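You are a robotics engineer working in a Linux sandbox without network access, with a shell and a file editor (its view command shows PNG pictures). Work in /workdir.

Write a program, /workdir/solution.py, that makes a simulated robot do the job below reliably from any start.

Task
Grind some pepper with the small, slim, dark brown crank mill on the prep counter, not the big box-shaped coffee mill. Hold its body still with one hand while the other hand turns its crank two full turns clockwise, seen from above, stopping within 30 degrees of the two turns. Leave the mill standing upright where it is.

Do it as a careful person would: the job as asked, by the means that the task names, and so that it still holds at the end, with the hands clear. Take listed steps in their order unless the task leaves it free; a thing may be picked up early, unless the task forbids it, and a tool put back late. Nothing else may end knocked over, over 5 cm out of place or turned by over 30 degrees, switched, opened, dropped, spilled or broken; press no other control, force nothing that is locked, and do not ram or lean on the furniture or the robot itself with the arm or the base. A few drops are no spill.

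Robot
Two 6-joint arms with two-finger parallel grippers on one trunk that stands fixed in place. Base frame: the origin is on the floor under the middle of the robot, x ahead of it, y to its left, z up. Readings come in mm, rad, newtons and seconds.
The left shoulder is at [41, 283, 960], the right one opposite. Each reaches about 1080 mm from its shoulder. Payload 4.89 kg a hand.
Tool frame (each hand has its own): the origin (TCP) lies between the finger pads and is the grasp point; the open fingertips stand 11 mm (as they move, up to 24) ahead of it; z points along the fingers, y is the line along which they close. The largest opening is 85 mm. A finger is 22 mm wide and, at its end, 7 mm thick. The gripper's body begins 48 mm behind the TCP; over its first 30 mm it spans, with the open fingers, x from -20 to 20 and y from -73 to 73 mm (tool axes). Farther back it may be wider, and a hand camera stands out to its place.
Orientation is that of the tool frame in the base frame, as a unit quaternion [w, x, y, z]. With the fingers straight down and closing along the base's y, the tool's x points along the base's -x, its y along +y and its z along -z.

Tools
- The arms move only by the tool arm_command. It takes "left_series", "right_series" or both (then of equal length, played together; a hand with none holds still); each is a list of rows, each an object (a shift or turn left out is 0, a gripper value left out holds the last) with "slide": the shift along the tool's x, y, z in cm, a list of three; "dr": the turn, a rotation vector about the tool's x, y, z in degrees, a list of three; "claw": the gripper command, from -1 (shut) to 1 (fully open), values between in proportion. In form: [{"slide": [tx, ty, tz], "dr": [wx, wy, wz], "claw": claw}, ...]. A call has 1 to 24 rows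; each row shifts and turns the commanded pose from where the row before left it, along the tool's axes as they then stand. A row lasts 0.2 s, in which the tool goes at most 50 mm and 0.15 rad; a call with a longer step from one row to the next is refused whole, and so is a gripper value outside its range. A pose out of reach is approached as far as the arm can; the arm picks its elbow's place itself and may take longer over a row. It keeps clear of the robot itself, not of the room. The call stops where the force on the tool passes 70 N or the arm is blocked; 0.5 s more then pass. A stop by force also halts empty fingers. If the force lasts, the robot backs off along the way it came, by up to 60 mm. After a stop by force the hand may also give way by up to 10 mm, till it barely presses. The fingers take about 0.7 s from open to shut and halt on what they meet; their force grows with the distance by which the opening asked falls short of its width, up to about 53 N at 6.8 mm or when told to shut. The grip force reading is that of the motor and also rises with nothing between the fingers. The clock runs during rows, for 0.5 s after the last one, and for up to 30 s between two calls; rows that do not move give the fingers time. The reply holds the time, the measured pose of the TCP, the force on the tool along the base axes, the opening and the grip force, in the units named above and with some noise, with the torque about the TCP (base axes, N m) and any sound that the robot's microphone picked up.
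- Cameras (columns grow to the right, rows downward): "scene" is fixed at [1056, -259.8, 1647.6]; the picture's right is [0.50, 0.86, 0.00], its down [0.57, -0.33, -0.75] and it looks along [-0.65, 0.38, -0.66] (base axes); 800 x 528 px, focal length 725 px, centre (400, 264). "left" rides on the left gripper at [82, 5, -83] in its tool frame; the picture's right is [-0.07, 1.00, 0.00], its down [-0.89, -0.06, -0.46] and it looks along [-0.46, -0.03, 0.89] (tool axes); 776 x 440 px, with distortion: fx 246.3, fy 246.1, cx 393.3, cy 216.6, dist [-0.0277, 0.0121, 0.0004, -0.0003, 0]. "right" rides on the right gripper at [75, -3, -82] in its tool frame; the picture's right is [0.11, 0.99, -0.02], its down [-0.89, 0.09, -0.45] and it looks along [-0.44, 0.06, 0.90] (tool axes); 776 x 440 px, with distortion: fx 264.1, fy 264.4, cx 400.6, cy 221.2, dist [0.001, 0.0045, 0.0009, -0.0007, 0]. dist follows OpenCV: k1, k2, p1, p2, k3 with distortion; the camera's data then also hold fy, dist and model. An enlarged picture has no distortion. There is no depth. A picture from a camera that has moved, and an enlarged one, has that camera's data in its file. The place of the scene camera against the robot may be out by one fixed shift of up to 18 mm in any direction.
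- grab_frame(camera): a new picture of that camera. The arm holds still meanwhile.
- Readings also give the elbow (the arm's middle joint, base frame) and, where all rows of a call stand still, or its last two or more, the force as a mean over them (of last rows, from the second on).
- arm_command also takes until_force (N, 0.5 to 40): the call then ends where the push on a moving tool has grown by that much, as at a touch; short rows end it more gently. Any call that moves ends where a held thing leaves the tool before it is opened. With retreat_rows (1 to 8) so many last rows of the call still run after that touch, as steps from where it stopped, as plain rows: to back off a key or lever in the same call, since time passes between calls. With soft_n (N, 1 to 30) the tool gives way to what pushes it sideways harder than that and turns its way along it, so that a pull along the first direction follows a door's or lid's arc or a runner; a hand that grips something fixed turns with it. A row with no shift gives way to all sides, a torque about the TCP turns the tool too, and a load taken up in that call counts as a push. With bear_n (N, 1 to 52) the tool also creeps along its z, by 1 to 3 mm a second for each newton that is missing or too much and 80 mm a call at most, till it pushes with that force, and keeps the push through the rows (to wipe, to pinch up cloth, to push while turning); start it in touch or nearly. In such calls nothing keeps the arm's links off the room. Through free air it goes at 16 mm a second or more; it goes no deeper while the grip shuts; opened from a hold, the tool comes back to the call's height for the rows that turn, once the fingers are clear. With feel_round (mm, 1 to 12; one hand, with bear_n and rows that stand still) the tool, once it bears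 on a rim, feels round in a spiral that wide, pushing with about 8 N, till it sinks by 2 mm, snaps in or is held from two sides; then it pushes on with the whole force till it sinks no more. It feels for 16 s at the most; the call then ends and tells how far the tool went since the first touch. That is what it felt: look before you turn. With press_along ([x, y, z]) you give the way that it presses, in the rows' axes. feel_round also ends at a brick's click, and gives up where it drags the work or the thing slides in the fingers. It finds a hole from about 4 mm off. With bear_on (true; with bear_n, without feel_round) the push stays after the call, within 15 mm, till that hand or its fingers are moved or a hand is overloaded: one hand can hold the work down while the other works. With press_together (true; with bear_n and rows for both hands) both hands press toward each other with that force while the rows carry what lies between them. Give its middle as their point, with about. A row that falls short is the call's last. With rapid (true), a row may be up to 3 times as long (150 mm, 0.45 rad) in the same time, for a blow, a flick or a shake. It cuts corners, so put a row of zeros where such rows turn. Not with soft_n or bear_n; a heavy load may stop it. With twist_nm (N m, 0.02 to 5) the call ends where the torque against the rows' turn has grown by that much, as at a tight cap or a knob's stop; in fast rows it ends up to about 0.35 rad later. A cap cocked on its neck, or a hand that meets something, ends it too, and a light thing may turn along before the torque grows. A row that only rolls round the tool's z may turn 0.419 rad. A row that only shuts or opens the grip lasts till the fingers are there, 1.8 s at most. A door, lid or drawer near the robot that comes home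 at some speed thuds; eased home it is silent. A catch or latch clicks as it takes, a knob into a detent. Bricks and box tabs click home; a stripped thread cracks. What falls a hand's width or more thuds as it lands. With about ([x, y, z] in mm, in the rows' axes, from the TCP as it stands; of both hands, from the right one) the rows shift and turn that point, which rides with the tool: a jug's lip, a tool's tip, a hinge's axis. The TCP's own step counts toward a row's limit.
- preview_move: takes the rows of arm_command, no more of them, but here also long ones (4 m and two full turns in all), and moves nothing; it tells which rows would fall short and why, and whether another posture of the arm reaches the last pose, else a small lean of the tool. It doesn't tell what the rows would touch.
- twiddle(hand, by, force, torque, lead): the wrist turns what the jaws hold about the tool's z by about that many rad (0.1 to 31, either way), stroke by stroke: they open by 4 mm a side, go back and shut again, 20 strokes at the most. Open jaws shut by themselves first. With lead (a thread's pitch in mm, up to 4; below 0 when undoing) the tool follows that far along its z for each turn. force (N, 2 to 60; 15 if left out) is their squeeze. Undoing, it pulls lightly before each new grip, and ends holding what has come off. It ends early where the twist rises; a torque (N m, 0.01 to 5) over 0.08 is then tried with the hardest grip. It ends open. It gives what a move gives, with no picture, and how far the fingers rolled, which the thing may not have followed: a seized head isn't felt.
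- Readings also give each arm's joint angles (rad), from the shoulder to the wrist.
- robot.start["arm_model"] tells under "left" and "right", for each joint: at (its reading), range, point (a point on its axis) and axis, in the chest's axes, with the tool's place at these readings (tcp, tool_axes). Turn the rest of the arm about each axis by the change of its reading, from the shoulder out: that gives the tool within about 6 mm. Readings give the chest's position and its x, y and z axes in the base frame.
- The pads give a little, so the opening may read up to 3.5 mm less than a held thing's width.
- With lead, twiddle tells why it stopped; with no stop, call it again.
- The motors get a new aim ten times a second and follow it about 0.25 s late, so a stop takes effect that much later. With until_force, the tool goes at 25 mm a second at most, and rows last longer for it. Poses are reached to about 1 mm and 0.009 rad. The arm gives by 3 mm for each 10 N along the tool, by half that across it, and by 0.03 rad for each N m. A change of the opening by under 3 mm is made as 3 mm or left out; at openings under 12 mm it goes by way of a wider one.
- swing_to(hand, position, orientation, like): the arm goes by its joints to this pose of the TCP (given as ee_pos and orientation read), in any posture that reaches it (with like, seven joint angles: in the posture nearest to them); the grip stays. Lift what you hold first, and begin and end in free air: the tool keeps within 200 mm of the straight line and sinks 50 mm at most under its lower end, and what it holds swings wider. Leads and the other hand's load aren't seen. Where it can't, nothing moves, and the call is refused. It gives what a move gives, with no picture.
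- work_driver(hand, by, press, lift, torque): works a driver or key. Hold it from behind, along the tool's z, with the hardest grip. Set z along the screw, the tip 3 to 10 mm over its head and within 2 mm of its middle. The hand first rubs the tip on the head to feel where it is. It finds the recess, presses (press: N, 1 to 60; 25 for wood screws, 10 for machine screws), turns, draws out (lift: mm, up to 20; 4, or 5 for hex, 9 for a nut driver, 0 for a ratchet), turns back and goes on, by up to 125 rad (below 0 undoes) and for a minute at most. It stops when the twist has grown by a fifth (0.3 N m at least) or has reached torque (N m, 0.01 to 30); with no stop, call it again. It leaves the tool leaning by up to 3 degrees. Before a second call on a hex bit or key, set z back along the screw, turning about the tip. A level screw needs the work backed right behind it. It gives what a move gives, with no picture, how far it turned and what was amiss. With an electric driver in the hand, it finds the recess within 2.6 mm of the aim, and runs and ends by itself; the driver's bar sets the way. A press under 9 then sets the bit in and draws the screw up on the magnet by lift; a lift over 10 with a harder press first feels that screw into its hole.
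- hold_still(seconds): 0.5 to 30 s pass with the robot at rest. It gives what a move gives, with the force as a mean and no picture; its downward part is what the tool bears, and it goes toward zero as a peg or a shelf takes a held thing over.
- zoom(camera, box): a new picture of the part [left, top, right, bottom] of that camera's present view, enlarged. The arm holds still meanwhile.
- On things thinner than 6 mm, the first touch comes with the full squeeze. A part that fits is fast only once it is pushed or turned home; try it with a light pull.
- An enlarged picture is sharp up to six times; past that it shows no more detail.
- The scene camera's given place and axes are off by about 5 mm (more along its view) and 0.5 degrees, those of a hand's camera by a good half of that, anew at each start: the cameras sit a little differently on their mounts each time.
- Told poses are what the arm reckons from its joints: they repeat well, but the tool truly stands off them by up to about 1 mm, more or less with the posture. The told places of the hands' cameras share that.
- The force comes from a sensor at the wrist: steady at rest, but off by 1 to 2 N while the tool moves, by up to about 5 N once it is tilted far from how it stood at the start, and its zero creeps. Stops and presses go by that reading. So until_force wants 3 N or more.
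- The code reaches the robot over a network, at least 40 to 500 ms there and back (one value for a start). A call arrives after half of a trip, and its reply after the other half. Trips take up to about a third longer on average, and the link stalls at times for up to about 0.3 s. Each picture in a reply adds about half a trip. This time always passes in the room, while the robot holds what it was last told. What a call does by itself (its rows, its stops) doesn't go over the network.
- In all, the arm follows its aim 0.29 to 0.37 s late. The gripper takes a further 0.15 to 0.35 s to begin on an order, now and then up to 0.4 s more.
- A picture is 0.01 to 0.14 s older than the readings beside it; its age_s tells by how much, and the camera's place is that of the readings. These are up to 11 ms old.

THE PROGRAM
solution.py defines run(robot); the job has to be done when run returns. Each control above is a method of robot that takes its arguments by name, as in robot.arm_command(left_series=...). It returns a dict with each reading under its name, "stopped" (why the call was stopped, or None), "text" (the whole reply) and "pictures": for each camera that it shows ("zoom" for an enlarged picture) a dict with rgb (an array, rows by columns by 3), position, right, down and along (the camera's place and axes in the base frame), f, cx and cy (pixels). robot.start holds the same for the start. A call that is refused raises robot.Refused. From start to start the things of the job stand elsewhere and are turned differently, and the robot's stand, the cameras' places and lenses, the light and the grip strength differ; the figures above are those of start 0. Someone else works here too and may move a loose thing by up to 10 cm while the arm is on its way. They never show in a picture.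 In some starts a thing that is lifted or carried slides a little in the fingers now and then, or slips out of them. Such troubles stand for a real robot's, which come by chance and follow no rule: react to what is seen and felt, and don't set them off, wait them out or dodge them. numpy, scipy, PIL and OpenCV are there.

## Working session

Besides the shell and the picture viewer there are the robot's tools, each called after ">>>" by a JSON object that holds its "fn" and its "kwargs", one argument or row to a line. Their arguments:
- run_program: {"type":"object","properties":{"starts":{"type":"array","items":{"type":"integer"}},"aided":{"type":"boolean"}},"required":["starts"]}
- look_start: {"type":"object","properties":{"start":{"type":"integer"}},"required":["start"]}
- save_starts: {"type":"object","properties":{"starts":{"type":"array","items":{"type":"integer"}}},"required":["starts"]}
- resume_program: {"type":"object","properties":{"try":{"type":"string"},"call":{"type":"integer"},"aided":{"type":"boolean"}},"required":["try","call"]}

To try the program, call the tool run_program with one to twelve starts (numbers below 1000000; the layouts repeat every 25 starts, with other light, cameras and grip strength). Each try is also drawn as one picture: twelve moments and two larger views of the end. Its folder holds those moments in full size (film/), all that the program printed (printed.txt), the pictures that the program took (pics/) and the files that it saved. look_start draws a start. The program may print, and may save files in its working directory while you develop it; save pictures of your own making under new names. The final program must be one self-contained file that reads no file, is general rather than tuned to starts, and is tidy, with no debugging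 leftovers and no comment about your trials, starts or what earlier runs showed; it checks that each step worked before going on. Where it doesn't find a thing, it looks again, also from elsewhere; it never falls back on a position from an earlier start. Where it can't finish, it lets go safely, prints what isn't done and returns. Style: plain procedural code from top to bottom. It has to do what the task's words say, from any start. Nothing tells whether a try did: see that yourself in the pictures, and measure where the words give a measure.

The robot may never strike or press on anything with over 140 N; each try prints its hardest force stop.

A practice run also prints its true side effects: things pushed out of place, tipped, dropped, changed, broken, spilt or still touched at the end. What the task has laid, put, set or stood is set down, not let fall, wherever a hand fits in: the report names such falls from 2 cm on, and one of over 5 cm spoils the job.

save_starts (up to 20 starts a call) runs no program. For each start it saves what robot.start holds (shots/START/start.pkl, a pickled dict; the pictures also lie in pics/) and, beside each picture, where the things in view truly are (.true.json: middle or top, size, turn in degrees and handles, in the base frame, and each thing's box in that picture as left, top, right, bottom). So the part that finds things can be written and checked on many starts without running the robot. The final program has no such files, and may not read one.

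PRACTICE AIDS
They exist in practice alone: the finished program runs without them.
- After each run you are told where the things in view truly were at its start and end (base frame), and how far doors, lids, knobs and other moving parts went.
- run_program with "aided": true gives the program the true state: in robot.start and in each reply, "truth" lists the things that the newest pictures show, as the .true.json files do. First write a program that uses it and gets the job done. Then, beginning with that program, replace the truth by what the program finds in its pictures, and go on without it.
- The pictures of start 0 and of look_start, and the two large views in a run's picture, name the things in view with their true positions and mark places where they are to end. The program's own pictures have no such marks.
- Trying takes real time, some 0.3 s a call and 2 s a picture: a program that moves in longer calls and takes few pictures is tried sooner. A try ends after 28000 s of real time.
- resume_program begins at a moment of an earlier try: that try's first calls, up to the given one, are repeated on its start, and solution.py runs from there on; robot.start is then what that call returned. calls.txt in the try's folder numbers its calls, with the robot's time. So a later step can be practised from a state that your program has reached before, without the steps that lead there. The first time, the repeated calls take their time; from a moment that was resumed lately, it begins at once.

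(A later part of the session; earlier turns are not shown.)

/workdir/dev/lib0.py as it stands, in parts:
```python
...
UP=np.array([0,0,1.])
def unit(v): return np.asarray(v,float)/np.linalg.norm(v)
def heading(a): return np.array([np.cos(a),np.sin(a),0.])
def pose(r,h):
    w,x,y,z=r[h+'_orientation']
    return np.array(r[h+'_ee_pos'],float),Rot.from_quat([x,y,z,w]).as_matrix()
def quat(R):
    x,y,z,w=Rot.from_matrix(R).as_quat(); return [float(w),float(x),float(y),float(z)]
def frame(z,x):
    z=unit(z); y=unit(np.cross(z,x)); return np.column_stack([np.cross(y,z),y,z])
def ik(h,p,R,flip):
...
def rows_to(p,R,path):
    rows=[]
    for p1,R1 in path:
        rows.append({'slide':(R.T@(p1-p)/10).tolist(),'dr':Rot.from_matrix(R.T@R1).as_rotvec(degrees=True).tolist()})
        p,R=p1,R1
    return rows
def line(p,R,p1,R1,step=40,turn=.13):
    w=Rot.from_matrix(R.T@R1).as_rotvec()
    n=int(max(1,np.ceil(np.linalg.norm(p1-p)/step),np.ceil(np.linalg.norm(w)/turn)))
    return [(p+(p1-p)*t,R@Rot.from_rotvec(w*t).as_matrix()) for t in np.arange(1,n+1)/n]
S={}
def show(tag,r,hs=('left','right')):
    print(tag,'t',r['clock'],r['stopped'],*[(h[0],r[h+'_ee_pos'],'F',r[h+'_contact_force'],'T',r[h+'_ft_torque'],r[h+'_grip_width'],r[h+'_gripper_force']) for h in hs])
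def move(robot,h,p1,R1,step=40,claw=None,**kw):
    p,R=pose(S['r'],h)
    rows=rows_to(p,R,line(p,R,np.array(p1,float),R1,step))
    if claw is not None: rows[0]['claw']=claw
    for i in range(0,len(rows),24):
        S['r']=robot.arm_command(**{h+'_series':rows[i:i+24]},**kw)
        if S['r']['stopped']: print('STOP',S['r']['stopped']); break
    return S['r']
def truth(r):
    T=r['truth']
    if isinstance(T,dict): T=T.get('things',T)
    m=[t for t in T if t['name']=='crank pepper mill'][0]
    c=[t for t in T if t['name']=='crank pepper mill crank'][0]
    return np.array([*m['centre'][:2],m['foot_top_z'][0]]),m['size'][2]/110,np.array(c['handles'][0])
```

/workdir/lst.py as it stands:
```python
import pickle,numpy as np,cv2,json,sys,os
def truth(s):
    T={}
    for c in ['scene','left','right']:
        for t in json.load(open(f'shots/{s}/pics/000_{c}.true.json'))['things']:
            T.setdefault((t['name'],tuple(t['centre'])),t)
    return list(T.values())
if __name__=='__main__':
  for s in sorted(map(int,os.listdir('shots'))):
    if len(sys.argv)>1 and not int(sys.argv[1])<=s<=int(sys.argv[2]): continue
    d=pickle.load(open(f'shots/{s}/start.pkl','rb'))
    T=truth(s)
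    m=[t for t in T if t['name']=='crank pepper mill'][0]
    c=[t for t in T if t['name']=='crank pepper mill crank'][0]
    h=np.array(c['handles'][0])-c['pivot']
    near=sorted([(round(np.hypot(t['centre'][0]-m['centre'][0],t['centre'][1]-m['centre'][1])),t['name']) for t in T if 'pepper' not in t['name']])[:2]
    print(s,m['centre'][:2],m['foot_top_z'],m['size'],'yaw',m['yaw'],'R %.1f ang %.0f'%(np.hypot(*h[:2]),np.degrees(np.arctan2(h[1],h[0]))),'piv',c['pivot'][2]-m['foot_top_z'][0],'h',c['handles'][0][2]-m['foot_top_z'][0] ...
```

View /workdir/v.png

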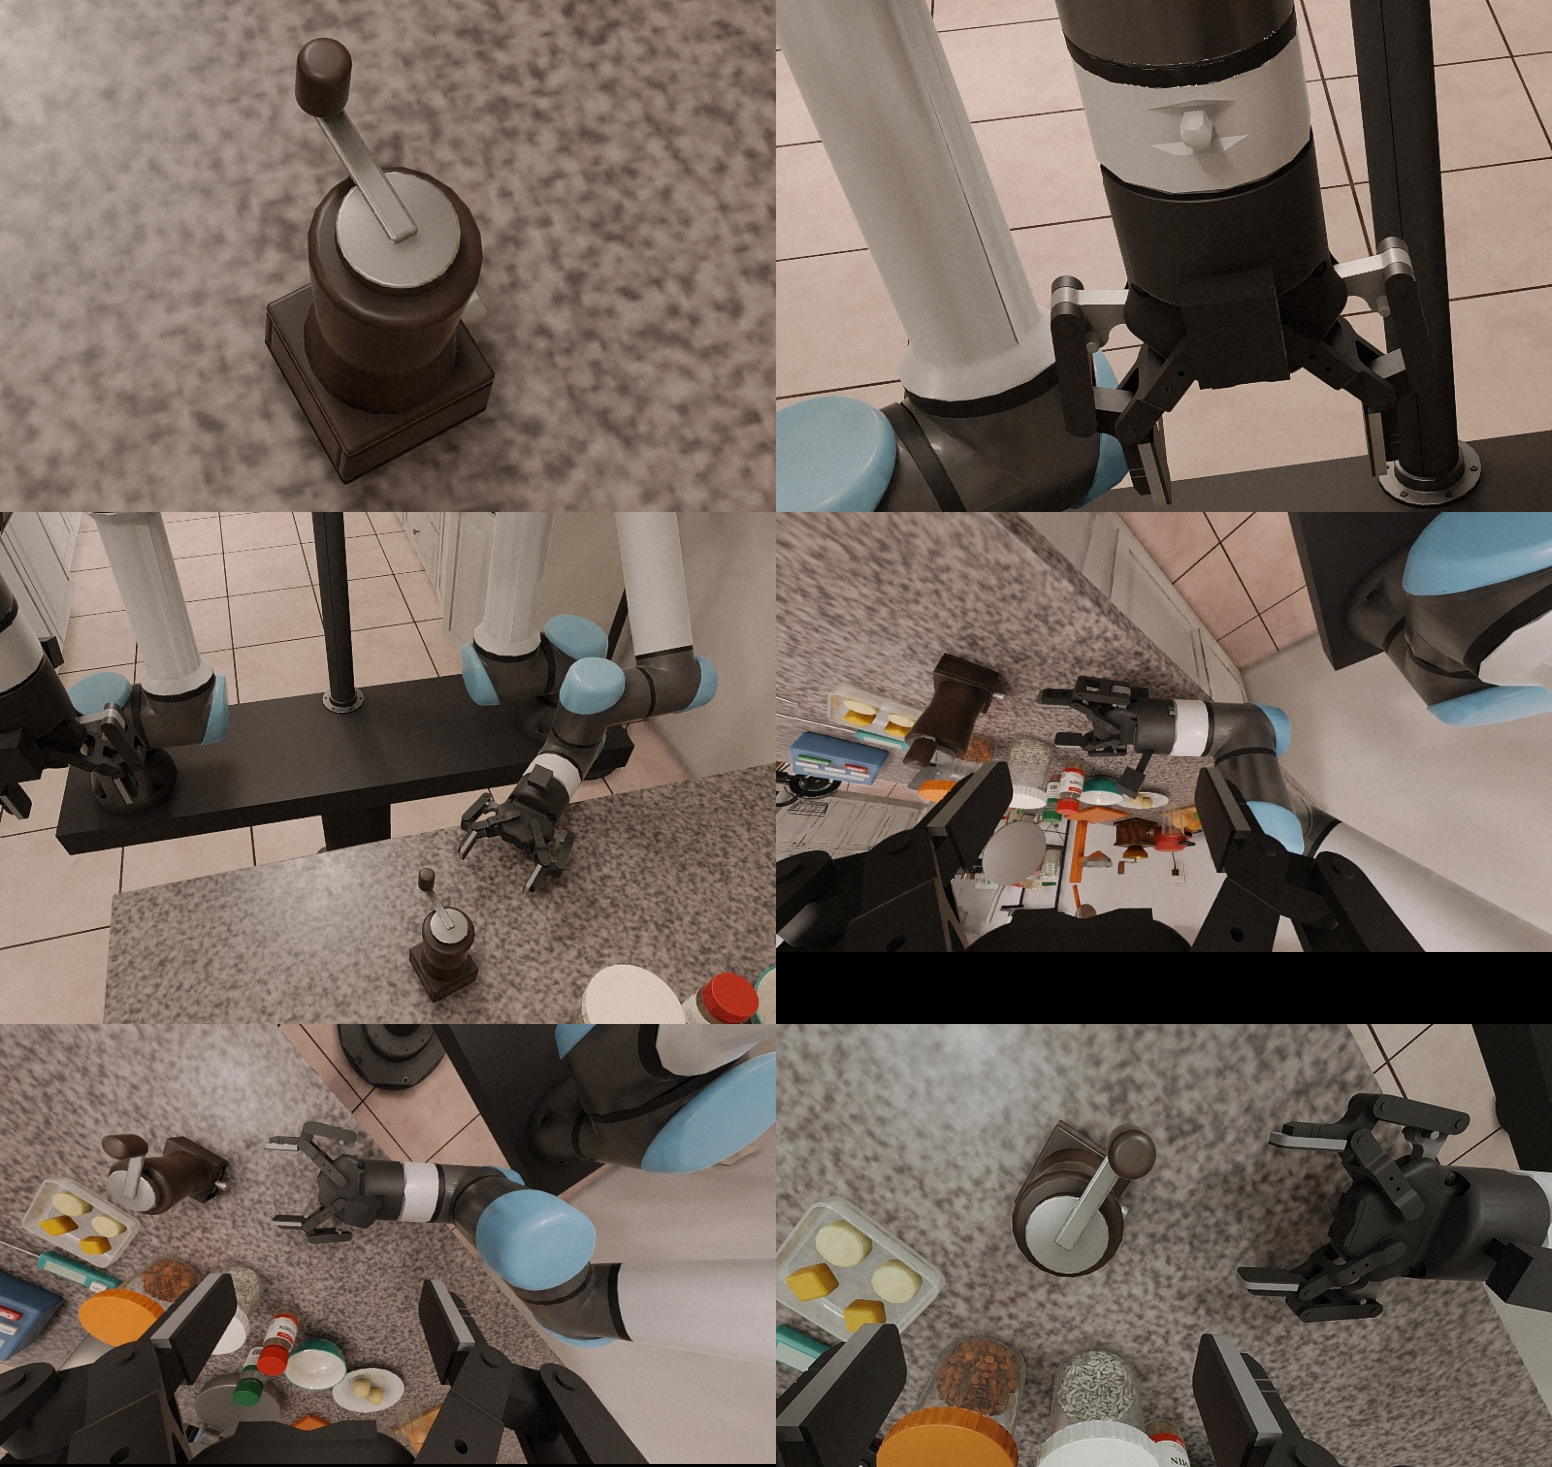

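```bash
cd /workdir; cat > dev/e2.py <<'E'
def proj(c,P):
    d=np.asarray(P)-c['position']; z=d@c['along']
    return np.stack([c['cx']+c['f']*(d@c['right'])/z,c['cy']+c['f']*(d@c['down'])/z],-1)
def run(robot):
    S['r']=robot.start
    foot,s,knob=truth(robot.start)
    log=[]
    def keep(tag,r):
        log.append((tag,dict(r),dict(S['r'])))
    sc=robot.start['pictures']['scene']
    down=frame(-UP,[-1,0,0])
    move(robot,'left',[400,400,1300],down)
    c=np.array([420,-60,1130.]); v=unit(c-sc['position'])
    z=unit(np.cross(UP,v)); z*=np.sign(z[1])
    u=proj(sc,c); box=[int(u[0]-170),int(u[1]-112),int(u[0]+170),int(u[1]+112)]
    for tag,x,claws in [('y',np.cross(v,z)*np.sign(np.cross(v,z)[2]),[1]),('x',v,[1,.06,-.58])]:
        R=frame(z,x); p=c+z*100
        S['r']=robot.swing_to(hand='right',position=p.tolist(),orientation=quat(R))
        for cl in claws:
            S['r']=robot.arm_command(right_series=[{'claw':cl},{}]); show(tag,S['r'])
            keep(tag+str(cl),robot.zoom(camera='scene',box=box))
    robot.arm_command(right_series=[{'claw':1}])
    p=np.array([450,-300,1250.])
    S['r']=robot.swing_to(hand='right',position=p.tolist(),orientation=quat(down),like=ik('right',p,down,False))
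    d=heading(np.radians(-74)); RH=frame(d,UP)
    p=foot+UP*230-d*130
    S['r']=robot.swing_to(hand='left',position=p.tolist(),orientation=quat(RH),like=ik('left',p,RH,True))
    r=move(robot,'left',foot+UP*75-d*130,RH); show('pre',r)
    keep('l',robot.grab_frame(camera='left'))
    cam=log[-1][1]['pictures']['left']; u=proj(cam,foot+UP*80)
    keep('lz',robot.zoom(camera='left',box=[int(u[0]-210),int(max(0,u[1]-120)),int(u[0]+210),int(u[1]+120)]))
    r=move(robot,'left',foot+UP*30-d*130,RH,step=4,until_force=4); show('touch',r)
    r=move(robot,'left',foot+UP*75-d*130,RH)
    pickle.dump(log,open('log.pkl','wb'))
E
cat dev/lib0.py dev/e2.py > solution.py
```

```text
(no output)
```

>>> {"fn": "run_program", "kwargs": {
  "starts": [11],
  "aided": true
}}

```text
start 11: the program ran to its end; ended at 27 s after 19 calls; force stops 0; side effects: none; picture: runs/004_start11/film.png
truly, at the start (base frame, mm): crank pepper mill middle [582.0, 37.0, 994.0], turned -164.0 degrees; crank pepper mill crank middle [562.0, 31.0, 1066.0], turned to -0.0 degrees (shut 0.0, open 360.0); crank pepper mill drawer middle [581.0, 43.0, 949.0], slid to 0.0 (shut 0.0, open 42.0); rice jar lid middle [706.0, 199.0, 1046.0], turned -103.0 degrees; kitchen timer minute button middle [673.0, -246.0, 958.0], slid to -0.0 (shut 0.0, open 3.0)
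truly, at the end (base frame, mm): crank pepper mill middle [582.0, 37.0, 994.0], turned -164.0 degrees; crank pepper mill crank middle [562.0, 31.0, 1066.0], turned to -0.0 degrees (shut 0.0, open 360.0); crank pepper mill drawer middle [581.0, 43.0, 949.0], slid to 0.0 (shut 0.0, open 42.0); rice jar middle [706.0, 199.0, 994.0], turned -103.0 degrees; rice jar lid middle [706.0, 199.0, 1046.0], turned -103.0 degrees; spice jar middle [709.0, 310.0, 992.0], turned -88.0 degrees; spice jar cap middle [709.0, 310.0, 1042.0], turned -88.0 degrees; lentil jar middle [777.0, 112.0, 994.0], turned -58.0 degrees; lentil jar lid middle [777.0, 112.0, 1046.0], turned -58.0 degrees; banana piece middle [749.0, -1.0, 949.0], turned -88.0 degrees; banana piece middle [751.0, -49.0, 949.0], turned -68.0 degrees; berry tray middle [774.0, -24.0, 948.0], turned -88.0 degrees; mango piece middle [797.0, 0.0, 951.0], turned -48.0 degrees; spice jar middle [808.0, 334.0, 992.0], turned -133.0 degrees; spice jar cap middle [808.0, 334.0, 1042.0], turned -133.0 degrees; bowl middle [737.0, 421.0, 963.0], turned -88.0 degrees
truly, parts that move: crank pepper mill crank turns from 0 (shut) to 360 (open) degrees: -0 at the start, -0 to -0 on the way, -0 at the end; crank pepper mill drawer slides from 0 (shut) to 42 (open) mm: 0 at the start, 0 to 0 on the way, 0 at the end; kitchen timer minute button slides from 0 (shut) to 3 (open) mm: -0 at the start, -0 to -0 on the way, -0 at the end; kitchen timer second button slides from 0 (shut) to 3 (open) mm: -0 at the start, -0 to -0 on the way, -0 at the end; kitchen timer start button slides from 0 (shut) to 3 (open) mm: -0 at the start, -0 to -0 on the way, -0 at the end
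y t 6.1 None ('l', [399.8, 400.5, 1299.2], 'F', [0.0, 0.1, 0.8], 'T', [-0.02, -0.01, 0.0], 85.3, 0.1) ('r', [424.1, 40.4, 1129.8], 'F', [8.8, 2.1, 4.5], 'T', [-0.62, -0.02, 1.22], 85.3, 0.0)
x t 10.0 None ('l', [399.7, 400.5, 1299.2], 'F', [-0.7, 0.1, 0.9], 'T', [-0.02, -0.11, 0.0], 85.3, 0.1) ('r', [423.8, 40.0, 1129.8], 'F', [8.5, 2.8, 5.0], 'T', [-0.7, -0.02, 1.15], 85.3, 0.0)
x t 12.0 None ('l', [399.7, 400.5, 1299.2], 'F', [-0.2, -0.3, 0.8], 'T', [0.03, -0.03, -0.01], 85.3, 0.0) ('r', [423.8, 40.0, 1129.8], 'F', [8.5, 2.7, 4.7], 'T', [-0.65, -0.02, 1.15], 45.4, 0.0)
x t 13.7 None ('l', [399.7, 400.5, 1299.2], 'F', [0.3, 0.1, 0.6], 'T', [-0.03, 0.03, 0.0], 85.3, 0.1) ('r', [423.8, 40.0, 1129.8], 'F', [8.4, 2.7, 4.8], 'T', [-0.67, -0.02, 1.15], 18.4, 0.0)
pre t 23.3 None ('l', [545.4, 162.9, 1010.2], 'F', [-2.2, 2.3, 0.0], 'T', [0.12, -0.05, 0.48], 85.3, 0.1) ('r', [450.2, -300.4, 1250.0], 'F', [-0.2, 0.3, 0.3], 'T', [-0.03, -0.02, 0.0], 85.3, 0.2)
STOP stopped in row 8 (left hand): the force on the tool changed by as much as was asked; the commanded pose now lies on the row's line, as far along as the tool got
touch t 25.7 stopped in row 8 (left hand): the force on the tool changed by as much as was asked; the commanded pose now lies on the row's line, as far along as the tool got ('l', [545.4, 159.2, 988.8], 'F', [-2.2, 0.5, 0.8], 'T', [0.14, -0.05, 0.52], 85.3, 0.0) ('r', [449.8, -300.4, 1250.2], 'F', [-0.6, -0.1, -0.1], 'T', [0.03, -0.1, 0.01], 85.3, 0.0)
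```

```bash
cd /workdir; cat > dev/grid.py <<'E'
import sys; sys.path.insert(0,'dev')
from lib0 import *
log=pickle.load(open('runs/004_start11/log.pkl','rb'))
def proj(c,P):
    d=np.asarray(P)-c['position']; z=d@c['along']
    return np.stack([c['cx']+c['f']*(d@c['right'])/z,c['cy']+c['f']*(d@c['down'])/z],-1)
def ortho(c,o,a,b,ar,br,k,gs=20):
    A,B=np.meshgrid(np.arange(ar[0],ar[1],1/k),np.arange(br[1],br[0],-1/k))
    uv=proj(c,o+A[...,None]*a+B[...,None]*b).astype(np.float32)
    im=cv2.remap(c['rgb'],uv[...,0],uv[...,1],cv2.INTER_CUBIC)
    im=(255*(im/255)**.55).astype(np.uint8); ov=im.copy()
    for t in range(ar[0],ar[1],gs):
        x=int((t-ar[0])*k); cv2.line(ov,(x,0),(x,9999),(0,255,0) if t else (255,0,0),1)
    for t in range(br[0],br[1],gs):
        y=int((br[1]-t)*k); cv2.line(ov,(0,y),(9999,y),(0,255,0) if t else (255,0,0),1)
    im=cv2.addWeighted(im,.65,ov,.35,0)
    for t in range(ar[0],ar[1],gs): cv2.putText(im,str(t),(int((t-ar[0])*k),12),0,.35,(0,0,255))
    for t in range(br[0],br[1],gs): cv2.putText(im,str(t),(0,int((br[1]-t)*k)),0,.35,(0,0,255))
    return im
ims=[]
for tag,r,st in log[:4]:
    p,R=pose(st,'right')
    ims.append(ortho(r['pictures']['zoom'],p,R[:,2],R[:,0] if tag[0]=='y' else R[:,1],(-300,40),(-100,120),2))
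cv2.imwrite('v.png',np.vstack([np.hstack(ims[:2]),np.hstack(ims[2:])])[:,:,::-1])
c=log[5][1]['pictures']['zoom']
cv2.imwrite('v2.png',(255*(c['rgb']/255)**.6).astype(np.uint8)[:,:,::-1])
E
python3 dev/grid.py
```

```text
(no output)
```

View /workdir/v.png

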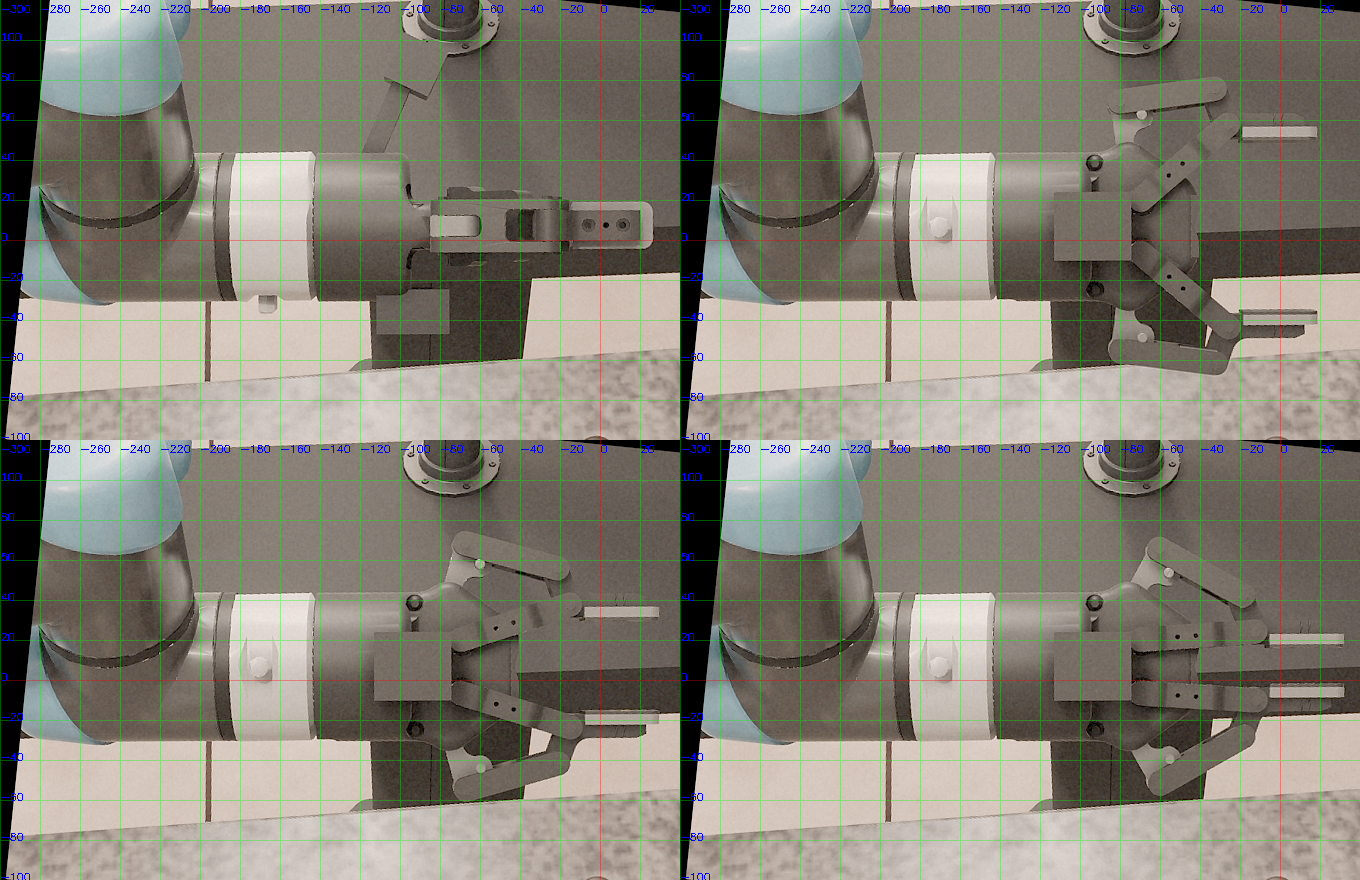

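View /workdir/v2.png

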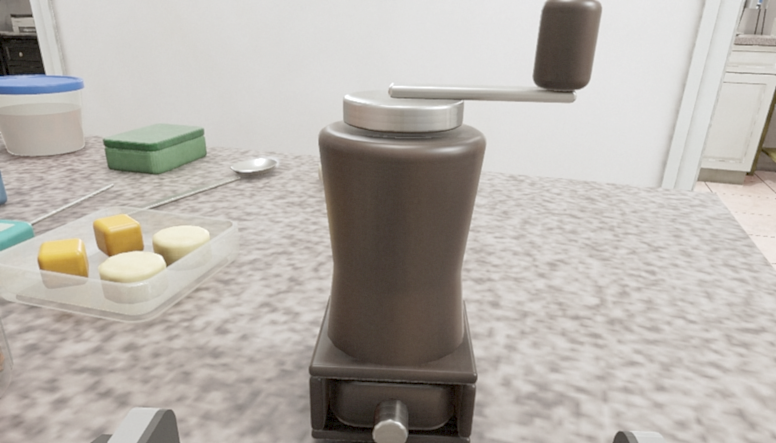

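```bash
cd /workdir; cat > dev/e3.py <<'E'
def run(robot):
    S['r']=robot.start
    foot,s,knob=truth(robot.start)
    down=frame(-UP,[-1,0,0])
    r=move(robot,'right',[480,-300,1250],down)
    d=heading(np.radians(-45)); RH=frame(d,UP)
    p=foot+UP*230-d*130
    S['r']=robot.swing_to(hand='left',position=p.tolist(),orientation=quat(RH),like=ik('left',p,RH,True))
    r=move(robot,'left',foot+UP*84-d*130,RH)
    r=move(robot,'left',foot+UP*84-d*8,RH,step=20); show('at',r,['left'])
    S['r']=robot.arm_command(left_series=[{'claw':.5},{'claw':-1},{},{}]); show('held',S['r'],['left'])
    RC=frame(-UP,-d)
    r=move(robot,'right',knob+UP*80,RC,claw=-.1)
    r=move(robot,'right',knob+UP*16,RC,step=10); show('knob',r,['right'])
    robot.grab_frame(camera='right')
    S['r']=robot.arm_command(right_series=[{'claw':-.62},{},{},{}]); show('grip',S['r'])
    for a in [-15,-15,15,15]:
        S['r']=robot.arm_command(right_series=[{'dr':[0,0,a/3]}]*3+[{},{}]); show('roll',S['r'],['right'])
    robot.grab_frame(camera='right');robot.grab_frame(camera='left')
    v=knob-foot; Rr=50*s; a0=np.arctan2(v[1],v[0])
    p,R=pose(S['r'],'right'); c=p-Rr*heading(a0)
    path=[(c+Rr*heading(a0-np.radians(t)),RC) for t in np.arange(0,721,9)]
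    rows=rows_to(*path[0],path[1:])
    for i in range(0,80,5):
        S['r']=r=robot.arm_command(right_series=rows[i:i+5])
        print((i+5)*9,r['stopped'],np.round(pose(r,'right')[0]-path[i+5][0],1),r['right_contact_force'],r['right_ft_torque'],r['right_grip_width'],r['left_contact_force'],r['left_ee_pos'])
        if r['stopped']: break
        if i in (15,35): robot.grab_frame(camera='right');robot.grab_frame(camera='left')
    S['r']=robot.arm_command(right_series=[{'claw':-.1},{}])
    move(robot,'right',pose(S['r'],'right')[0]+UP*100,RC)
    S['r']=robot.arm_command(left_series=[{'claw':1},{}])
    r=move(robot,'left',foot+UP*84-d*130,RH)
E
cat dev/lib0.py dev/e3.py > solution.py
```

```text
(no output)
```

>>> {"fn": "run_program", "kwargs": {
  "starts": [11],
  "aided": true
}}

```text
start 11: the program ran to its end; ended at 40 s after 26 calls; force stops 0; side effects: none; picture: runs/005_start11/film.png
truly, at the start (base frame, mm): crank pepper mill middle [582.0, 37.0, 994.0], turned -164.0 degrees; crank pepper mill crank middle [562.0, 31.0, 1066.0], turned to -0.0 degrees (shut 0.0, open 360.0); crank pepper mill drawer middle [581.0, 43.0, 949.0], slid to 0.0 (shut 0.0, open 42.0); rice jar lid middle [706.0, 199.0, 1046.0], turned -103.0 degrees; kitchen timer minute button middle [673.0, -246.0, 958.0], slid to -0.0 (shut 0.0, open 3.0)
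truly, at the end (base frame, mm): crank pepper mill middle [578.0, 37.0, 994.0], turned -163.0 degrees; crank pepper mill crank middle [598.0, 31.0, 1066.0], turned to 213.6 degrees (shut 0.0, open 360.0); crank pepper mill drawer middle [576.0, 43.0, 949.0], slid to 0.0 (shut 0.0, open 42.0); rice jar lid middle [706.0, 199.0, 1046.0], turned -103.0 degrees; rice jar middle [706.0, 199.0, 994.0], turned -103.0 degrees; lentil jar lid middle [777.0, 112.0, 1046.0], turned -58.0 degrees; banana piece middle [749.0, -1.0, 949.0], turned -88.0 degrees; lentil jar middle [777.0, 112.0, 994.0], turned -58.0 degrees; banana piece middle [751.0, -49.0, 949.0], turned -68.0 degrees; spice jar cap middle [709.0, 310.0, 1042.0], turned -88.0 degrees; spice jar middle [709.0, 310.0, 992.0], turned -88.0 degrees; berry tray middle [774.0, -24.0, 948.0], turned -88.0 degrees; mango piece middle [797.0, 0.0, 951.0], turned -48.0 degrees; mango piece middle [799.0, -47.0, 951.0], turned -28.0 degrees; probe thermometer button middle [871.0, 40.0, 956.0], slid to -0.0 (shut 0.0, open 3.0); probe thermometer middle [886.0, -50.0, 944.0], turned -81.0 degrees
truly, parts that move: crank pepper mill crank turns from 0 (shut) to 360 (open) degrees: -0 at the start, -4.7 to 213.6 on the way, 213.6 at the end; crank pepper mill drawer slides from 0 (shut) to 42 (open) mm: 0 at the start, 0 to 0 on the way, 0 at the end; kitchen timer minute button slides from 0 (shut) to 3 (open) mm: -0 at the start, -0 to -0 on the way, -0 at the end; kitchen timer second button slides from 0 (shut) to 3 (open) mm: -0 at the start, -0 to -0 on the way, -0 at the end; kitchen timer start button slides from 0 (shut) to 3 (open) mm: -0 at the start, -0 to -0 on the way, -0 at the end; probe thermometer button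 slides from 0 (shut) to 3 (open) mm: -0 at the start, -0 to -0 on the way, -0 at the end
at t 9.1 None ('l', [577.0, 43.2, 1020.2], 'F', [-1.8, 1.3, -0.7], 'T', [0.05, -0.15, 0.32], 85.3, 0.1)
held t 11.6 None ('l', [576.9, 43.0, 1020.3], 'F', [-1.9, 2.3, -0.6], 'T', [0.02, -0.21, 0.24], 56.2, 74.8)
knob t 16.1 None ('r', [532.3, 22.3, 1097.3], 'F', [-0.6, 0.1, 0.0], 'T', [-0.01, -0.09, 0.01], 38.2, 0.1)
grip t 18.3 None ('l', [576.9, 43.0, 1020.3], 'F', [-2.0, 1.7, -0.5], 'T', [0.11, -0.24, 0.31], 56.2, 74.8) ('r', [532.3, 22.3, 1097.4], 'F', [-0.4, 0.4, -0.1], 'T', [-0.05, -0.04, 0.03], 18.7, 15.9)
roll t 20.0 None ('r', [532.1, 21.3, 1097.7], 'F', [-2.7, -5.1, 2.8], 'T', [-0.03, 0.02, -0.19], 18.7, 17.0)
roll t 21.7 None ('r', [531.3, 20.5, 1098.1], 'F', [-5.4, -6.0, 3.1], 'T', [-0.18, 0.05, -0.23], 18.7, 16.0)
roll t 23.4 None ('r', [531.3, 23.2, 1097.5], 'F', [-4.7, 1.3, 2.7], 'T', [-0.03, 0.02, 0.17], 18.4, 16.1)
roll t 25.1 None ('r', [532.1, 23.3, 1097.6], 'F', [-2.9, 2.6, 2.7], 'T', [0.11, -0.1, 0.19], 18.7, 15.9)
45 None [-2.4 -1.8  0.6] [-10.2, -3.1, 3.0] [-0.1, 0.16, -0.31] 18.7 [6.8, 5.5, -1.1] [579.7, 43.9, 1020.6]
90 None [-2.4 -1.  -0.1] [-6.7, -0.9, 2.5] [0.02, 0.05, -0.23] 18.7 [4.8, 2.1, -0.8] [579.2, 43.1, 1020.2]
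135 None [-2.1 -0.2  0. ] [-7.2, 0.5, 1.3] [-0.02, 0.08, -0.23] 18.7 [4.4, 1.6, -0.3] [579.2, 42.8, 1020.4]
180 None [0.4 2.  0.8] [2.4, 7.9, 1.7] [0.22, -0.03, -0.28] 18.7 [-2.7, -4.4, 1.6] [576.5, 40.8, 1020.7]
225 stopped in row 5 (right hand): the held thing left the tool; the commanded pose is now the measured one [ 7.7 -4.   2.9] [0.5, -0.7, -0.3] [0.04, -0.13, -0.01] 14.4 [-3.0, 2.6, -0.9] [570.9, 42.4, 1021.2]
```

```bash
cd /workdir; cat > dev/a_head.py <<'E'
"""Hold the pepper mill with one hand and turn its crank twice clockwise with the other.

Lengths are in mm and angles in rad, in the base frame unless a comment says otherwise.
"""
import itertools

import cv2
import numpy as np
from scipy import ndimage
from scipy.optimize import least_squares
from scipy.spatial.distance import cdist
from scipy.spatial.transform import Rotation

UP = np.array([0.0, 0.0, 1.0])
SIDE = {"left": 1, "right": -1}
OTHER = {"left": "right", "right": "left"}
TWO_TURNS = 4 * np.pi

# The mill at size 1. Heights count from its foot.
BODY_RADIUS, BODY_TOP = 27.0, 110.0
CAP_RADIUS, CAP_TOP = 19.0, 120.0
CRANK_RADIUS, CRANK_TOP = 50.0, 124.0
KNOB_RADIUS, KNOB_TOP = 9.0, 151.0

# The right arm; the left one is its mirror image.
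SHOULDER = np.array([60.0, -420.0, 960.0])
UPPER_ARM, FOREARM, WRIST_OFFSET, WRIST_LINK, HAND_LENGTH = 425.0, 392.0, 133.7, 100.0, 242.0
FULL_OPENING = 85.0

# Balls (x, y, z, radius in the tool frame) that cover a half-open hand without its camera.
HAND_BALLS = np.array(
    [(0, side * y, z, r) for side in (1, -1) for y, z, r in
     [(18, 12, 13), (18, -4, 13), (18, -26, 18), (38, -27, 15), (47, -48, 14), (55, -71, 14), (20, -68, 26)]]
    + [(0, 0, z, 42) for z in (-125, -160, -200, -242)]
    + [(-33, 0, -92, 21), (-33, 0, -110, 21), (55, 0, -115, 13)], float)

HOLD_DEPTH = 9.0     # the mill's axis lies this far ahead of the holding hand's TCP
HOLD_RUN_UP = 85.0   # the holding hand comes down this far behind its grip
HOVER = 70.0         # the cranking hand comes down on the knob from this height
STEP = np.radians(15)


class Trouble(Exception):
    """A step of the job did not work."""


# ---------------------------------------------------------------- geometry

def unit(v):
    return v / np.linalg.norm(v, axis=-1, keepdims=True)


def dot(a, b):
    return np.sum(a * b, axis=-1)


def heading(angle):
    return np.stack([np.cos(angle), np.sin(angle), np.zeros_like(angle)], axis=-1)


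def wrap(angle):
    return (angle + np.pi) % (2 * np.pi) - np.pi


def turn(rotation_vector):
    return Rotation.from_rotvec(rotation_vector).as_matrix()


def tool_axes(yaw, lean):
    """Tool axes with a level closing line and the fingers leant from straight down toward yaw."""
    z = heading(yaw) * np.sin(lean) - UP * np.cos(lean)
    y = heading(yaw + np.pi / 2)
    return np.stack([np.cross(y, z), y, z], axis=-1)


def shoulder(hand):
    return SHOULDER * [1, -SIDE[hand], 1]


def bearing(hand, point):
    x, y, _ = point - shoulder(hand)
    return np.arctan2(y, x)


def posture(hand, position, axes, wrist_over=False):
    """Joint angles for tool poses, whether they are well within range, and balls that cover the arm.

    With wrist_over the wrist is folded so that it stands above a level hand.
    """
    mirror = np.array([1.0, -SIDE[hand], 1.0])
    x, y, z = np.moveaxis(axes * np.outer(mirror, mirror), -1, 0)
    wrist = position * mirror - SHOULDER - HAND_LENGTH * z
    radius = np.maximum(np.hypot(wrist[..., 0], wrist[..., 1]), WRIST_OFFSET)
    pan = np.arctan2(wrist[..., 1], wrist[..., 0]) - np.arcsin(WRIST_OFFSET / radius)
    out, across = heading(pan), heading(pan + np.pi / 2)
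    fold = -1 if wrist_over else 1
    bend = fold * np.arccos(np.clip(dot(z, across), -1, 1))
    link = fold * unit(np.cross(z, across) + 1e-9)
    pitch = np.arctan2(-link[..., 2], dot(link, out))
    roll = np.arctan2(dot(link, y), -dot(link, x))
    joint = wrist - WRIST_LINK * link
    far, high = dot(joint, out), joint[..., 2]
    elbow = np.arccos(np.clip((far**2 + high**2 - UPPER_ARM**2 - FOREARM**2) / (2 * UPPER_ARM * FOREARM), -1, 1))
    lift = np.arctan2(far, high) - np.arctan2(FOREARM * np.sin(elbow), UPPER_ARM + FOREARM * np.cos(elbow))
    nod = lift + elbow - pitch
    angles = np.stack([pan, lift, 0 * pan, elbow, nod, bend, roll], axis=-1)
    easy = ((radius > 260) & (wrist[..., 0] > 110) & (elbow > 0.4) & (elbow < 2.65) & (nod > -1.0) & (nod < 3.3)
            & (abs(bend) > 0.4) & (abs(bend) < 2.5) & (abs(roll) < 2.85))
    upper = UPPER_ARM * (out * np.sin(lift)[..., None] + UP * np.cos(lift)[..., None])
    lower = joint - WRIST_OFFSET * across
    centres = ([wrist + (joint - wrist) * t for t in (0.5, 1.15)]
               + [lower + across * d for d in (-15, 65)]
               + [upper + (lower - upper) * t for t in (0, 0.2, 0.4, 0.6, 0.8)]
               + [upper * t + WRIST_OFFSET * across for t in (0, 0.25, 0.5, 0.75, 1)])
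    centres = (np.stack(centres, axis=-2) + SHOULDER) * mirror
    return angles, easy, np.concatenate([centres, np.full_like(centres[..., :1], 62.0)], axis=-1)


def occupied(state, hand, position, axes, wrist_over=False):
    """Whether tool poses are in easy reach, and balls that cover hand, camera and arm there."""
    _, easy, arm = posture(hand, position, axes, wrist_over)
    camera = [[*(state["mount"][hand] + [6, y, -14]), 19] for y in (-9, 9)]
    balls = np.vstack([HAND_BALLS, camera])
    centres = position[..., None, :] + balls[:, :3] @ np.swapaxes(axes, -1, -2)
    radii = np.broadcast_to(balls[:, 3:], centres[..., :1].shape)
    return easy, np.concatenate([np.concatenate([centres, radii], axis=-1), arm], axis=-2)


def gap(moving, fixed):
    """Least distance between each of several sets of balls and one fixed set."""
    flat = moving.reshape(-1, 4)
    nearest = (cdist(flat[:, :3], fixed[:, :3]) - fixed[:, 3]).min(axis=1) - flat[:, 3]
    return nearest.reshape(moving.shape[:-1]).min(axis=-1)

E
cat > dev/d_plan.py <<'E'

# ---------------------------------------------------------------- planning

def knob_pose(mill, angle, yaw, lean):
    """The tool pose that grips the knob at a crank angle, with the fingertips just above the crank's arm."""
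    axes = tool_axes(yaw, lean)
    height = CRANK_TOP * mill["size"] + 5 + 12.5 * np.cos(lean) + 11 * abs(np.sin(lean))
    grip = mill["foot"] + CRANK_RADIUS * mill["size"] * heading(angle) + height * UP
    return grip - 12 * axes[..., 2], axes


def list_holds(state, mill, clutter, hand):
    """Level side grips on the mill's body that this hand can reach, each with a cost."""
    holds = []
    for swerve, height in itertools.product(np.radians(np.arange(-100, 101, 10)), (88 * mill["size"], 68.0)):
        yaw = bearing(hand, mill["foot"]) + swerve
        axes = tool_axes(yaw + np.pi, -np.pi / 2)
        position = mill["foot"] + height * UP - HOLD_DEPTH * heading(yaw)
        run_up = position - np.linspace(0, HOLD_RUN_UP, 5)[:, None] * heading(yaw)
        easy, balls = occupied(state, hand, run_up, axes, wrist_over=True)
        blocked, crowding = room_left(clutter, balls)
        if easy.all() and not blocked.any():
            holds.append({"hand": hand, "position": position, "axes": axes, "balls": balls[0],
                          "cost": crowding.max() + 4 * swerve**2 + 0.3 * (88 * mill["size"] - height)})
    return holds


def plan_cranking(state, mill, clutter, hand, holds):
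    """The cheapest pairing of a hold by the other hand with a pattern of crank strokes by this one.

    The knob is fixed to the crank, so the hand turns with it through a stroke, lets go and turns back.
    A pattern is a lean, a stroke's span, and the crank angle and hand yaw at which a stroke begins.
    """
    count = round(2 * np.pi / STEP)
    angle, yaw = np.meshgrid(-STEP * np.arange(count), -STEP * np.arange(count), indexing="ij")
    best = {"cost": np.inf}
    for lean in np.radians([0, 15, -15, 30, -30, 45, -45, 60, -60]):
        position, axes = knob_pose(mill, angle, yaw, lean)
        easy, balls = occupied(state, hand, position, axes)
        easy &= posture(hand, position + hover_offset(axes), axes)[1] & ~room_left(clutter, balls)[0]
        for hold in sorted(holds, key=lambda hold: hold["cost"]):
            base_cost = hold["cost"] + 15 * abs(lean)
            if base_cost >= best["cost"] or not easy.any():
                break
            clear = np.full(easy.shape, -np.inf)
            clear[easy] = gap(balls[easy], hold["balls"])
            for steps in (12, 8, 6, 4, 3, 2):
                path = [(begin + along * k, k) for begin in range(0, count, steps)
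                        for k in range(steps + 1) for along in (0, 1)]
                least = np.min([np.roll(clear, (-i, -j), axis=(0, 1)) for i, j in path], axis=0)
                by_friction = np.mean([np.sin(angle - yaw - STEP * begin)**2 for begin in range(0, count, steps)], axis=0)
                cost = base_cost + 48 / steps + 6 * by_friction + 1.5 * np.maximum(20 - least, 0)
                cost[least < 6] = np.inf
                pick = np.unravel_index(np.argmin(cost), cost.shape)
                if cost[pick] < best["cost"]:
                    best = {"cost": cost[pick], "hold": hold, "hand": hand, "lean": lean, "span": steps * STEP,
                            "angle": angle[pick], "yaw": yaw[pick], "clear": least[pick]}
    return best


def hover_offset(axes):
    """From the grip on the knob to a place clear above it."""
    return HOVER * unit(UP - axes[..., 2])

E
cat > dev/t_plan.py <<'E'
import sys,time,pickle; sys.path.insert(0,'.')
exec(open('dev/a_head.py').read()+open('dev/d_plan.py').read())
from lst import truth
def room_left(c,b): return np.zeros(b.shape[:-2],bool),np.zeros(b.shape[:-2])
tall={}
for s in range(25):
    T=truth(s)
    for t in T:
        if 'size' in t: tall[t['name']]=t['size']
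    m=[t for t in T if t['name']=='crank pepper mill'][0]
    mill={'foot':np.array([*m['centre'][:2],m['foot_top_z'][0]]),'size':m['size'][2]/110}
    st={'mount':{h:np.array([82,0,-83.]) for h in SIDE}}
    t0=time.time(); o=''
    for h in SIDE:
        H=list_holds(st,mill,None,OTHER[h]); b=plan_cranking(st,mill,None,h,H)
        ok=[round(np.degrees(np.arctan2(x['axes'][1,2],x['axes'][0,2]))) for x in H if plan_cranking(st,mill,None,h,[x])['cost']<1e9] if s in(1,3,5,7,10) else []
        o+=f" | {h[0]} "+(f"c{b['cost']:.0f} lean{np.degrees(b['lean']):.0f} span{np.degrees(b['span']):.0f} clr{b['clear']:.0f} hold{np.degrees(np.arctan2(b['hold']['axes'][1,2],b['hold']['axes'][0,2])):.0f} h{b['hold']['position'][2]-mill['foot'][2]:.0f}" if 'hold' in b else 'none')+(f' ok {min(ok)}..{max(ok)}' if ok else '')
    print(s,mill['foot'],o,'%.1fs'%(time.time()-t0))
print({k:int(v[2]) for k,v in tall.items()})
print(posture('left',np.array([490.1,128.9,1165.9]),tool_axes(np.radians(135),-np.pi/2),True)[0].round(3))
M=[]
for s in range(25):
    d=pickle.load(open(f'shots/{s}/start.pkl','rb'))
    for h in SIDE:
        c=d['pictures'][h]; M.append([*((c['position']-d[h+'_ee_pos'])*[-1,1,-1]),*np.degrees(np.arcsin([c['along'][0],c['along'][1],c['right'][0]])),*c['dist'][:2]])
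print(np.min(M,0).round(2),np.max(M,0).round(2))
E
python3 dev/t_plan.py
```

```text
0 [769.  96. 964.]  | l c48 lean60 span30 clr17 hold66 h94 | r c59 lean60 span30 clr10 hold-55 h94 1.4s
1 [872. -81. 933.]  | l none | r none 2.7s
2 [394. 115. 863.]  | l c9 lean-15 span180 clr19 hold58 h84 | r none 0.3s
3 [359. 154. 876.]  | l c10 lean-15 span180 clr19 hold62 h86 ok 62..82 | r none 0.8s
4 [573.  15. 934.]  | l c14 lean15 span180 clr16 hold60 h91 | r c15 lean0 span180 clr17 hold-38 h68 1.4s
5 [916. -12. 966.]  | l none | r none 2.2s
6 [838.  88. 947.]  | l c49 lean60 span30 clr17 hold63 h94 | r none 1.1s
7 [ 442. -134.  882.]  | l none | r c10 lean-15 span180 clr19 hold-45 h86 ok -75..-45 0.8s
8 [ 484. -133.  922.]  | l none | r c12 lean-30 span180 clr23 hold-53 h91 0.6s
9 [697. -26. 940.]  | l c39 lean45 span45 clr15 hold62 h93 | r c27 lean15 span180 clr13 hold-15 h68 1.8s
10 [481. 258. 858.]  | l c10 lean-15 span180 clr19 hold58 h85 ok 28..88 | r none 1.5s
11 [582.  37. 936.]  | l c15 lean0 span180 clr18 hold41 h68 | r c15 lean0 span180 clr18 hold-36 h68 1.2s
12 [502. 235. 840.]  | l c9 lean-15 span180 clr20 hold46 h83 | r none 0.6s
13 [ 466. -145.  832.]  | l none | r c8 lean-15 span180 clr20 hold-54 h82 0.4s
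14 [424.  87. 868.]  | l c10 lean-15 span180 clr19 hold44 h85 | r none 0.4s
15 [581. 162. 847.]  | l c9 lean-15 span180 clr19 hold58 h84 | r c16 lean0 span180 clr15 hold-6 h68 0.9s
16 [ 573. -138.  832.]  | l c16 lean0 span180 clr12 hold39 h82 | r c8 lean-15 span180 clr20 hold-47 h82 1.0s
17 [438. 139. 822.]  | l c8 lean-15 span180 clr20 hold56 h81 | r none 0.3s
18 [551.  47. 856.]  | l c8 lean-15 span180 clr20 hold44 h82 | r c8 lean-15 span180 clr20 hold-37 h82 0.9s
19 [547.  50. 944.]  | l c14 lean-15 span180 clr16 hold34 h93 | r c14 lean0 span180 clr18 hold-37 h68 1.1s
20 [646. -69. 979.]  | l c48 lean15 span45 clr10 hold1 h68 | r c16 lean0 span180 clr18 hold-40 h68 1.3s
21 [617. -16. 971.]  | l c26 lean15 span180 clr14 hold16 h68 | r c15 lean0 span180 clr18 hold-38 h68 1.3s
22 [689. -66. 945.]  | l c47 lean60 span30 clr17 hold49 h94 | r c27 lean15 span180 clr13 hold-28 h68 1.8s
23 [742. -24. 936.]  | l c41 lean60 span45 clr16 hold60 h92 | r c39 lean60 span45 clr18 hold-63 h92 1.6s
24 [631. -68. 940.]  | l c35 lean15 span180 clr8 hold12 h68 | r c15 lean0 span180 clr17 hold-41 h68 1.4s
{'crank pepper mill': 115, 'spice jar cap': 18, 'spice jar': 104, 'bowl': 50, 'rice jar lid': 17, 'dough ball': 34, 'side plate': 24, 'rice jar': 101, 'banana piece': 17, 'lentil jar lid': 17, 'lentil jar': 101, 'drinking glass': 97, 'berry tray': 22, 'mango piece': 17, 'kitchen timer': 19, 'spoon': 8, 'food tub cap': 10, 'food tub': 74, 'label maker': 43, 'kitchen scale': 19}
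[-0.054 -0.303 -0.     2.131  0.257 -0.732 -0.   ]
[ 7.420e+01 -6.200e+00 -8.680e+01  2.073e+01 -4.140e+00 -6.080e+00
 -3.000e-02 -2.000e-02] [ 8.620e+01  5.400e+00 -7.950e+01  3.032e+01  3.880e+00  6.040e+00
  5.000e-02  3.000e-02]
```

```bash
cd /workdir; cat > dev/t2.py <<'E'
import sys,time,pickle; sys.path.insert(0,'.')
exec(open('dev/a_head.py').read()+open('dev/d_plan.py').read())
np.set_printoptions(linewidth=200,suppress=True)
d=pickle.load(open(f'shots/11/start.pkl','rb')); c=d['pictures']['right']; print((c['position']-d['right_ee_pos'])*[-1,1,-1],c['along'])
def room_left(c,b): return np.zeros(b.shape[:-2],bool),np.zeros(b.shape[:-2])
st={'mount':{h:np.array([82,0,-83.]) for h in SIDE}}
for foot,s in [([872,-81,933.],1.036),([916,-12,966.],1.07)]:
    mill={'foot':np.array(foot),'size':s}
    H=[x for x in list_holds(st,mill,None,'left') if x['position'][2]-foot[2]<70]
    print([round(np.degrees(np.arctan2(x['axes'][1,2],x['axes'][0,2]))) for x in H])
    angle,yaw=np.meshgrid(-STEP*np.arange(24),-STEP*np.arange(24),indexing='ij')
    for lean in np.radians([15,30,45,60,75]):
        p,a=knob_pose(mill,angle,yaw,lean); e,b=occupied(st,'right',p,a)
        e2=posture('right',p+hover_offset(a),a)[1]
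        print(round(np.degrees(lean)),e.sum(1).min(),(e&e2).sum(1).min(),[int(np.where(e,gap(b,h['balls']),-99).max(1).min()) for h in H])
E
python3 dev/t2.py
```

```text
[ 76.2   4.8 -82.8] [ 0.4704  0.0676 -0.8798]
[-62, -52, -42, -32, -22, -12, -2, 8]
15 0 0 [-99, -99, -99, -99, -99, -99, -99, -99]
30 6 4 [12, 12, 9, 7, 7, 6, 4, 2]
45 8 8 [14, 12, 9, 9, 7, 3, 4, -1]
60 8 8 [14, 12, 12, 10, 9, 6, 3, -5]
75 1 1 [7, 6, 0, -9, -18, -25, -26, -30]
[-57, -47, -37, -27, -17, -7, 3, 13]
15 0 0 [-99, -99, -99, -99, -99, -99, -99, -99]
30 0 0 [-99, -99, -99, -99, -99, -99, -99, -99]
45 3 3 [7, 5, 4, 2, -2, 0, -2, -17]
60 5 5 [10, 8, 7, 4, 3, -4, -10, -13]
75 2 2 [7, 5, 4, -1, -10, -18, -24, -25]
```

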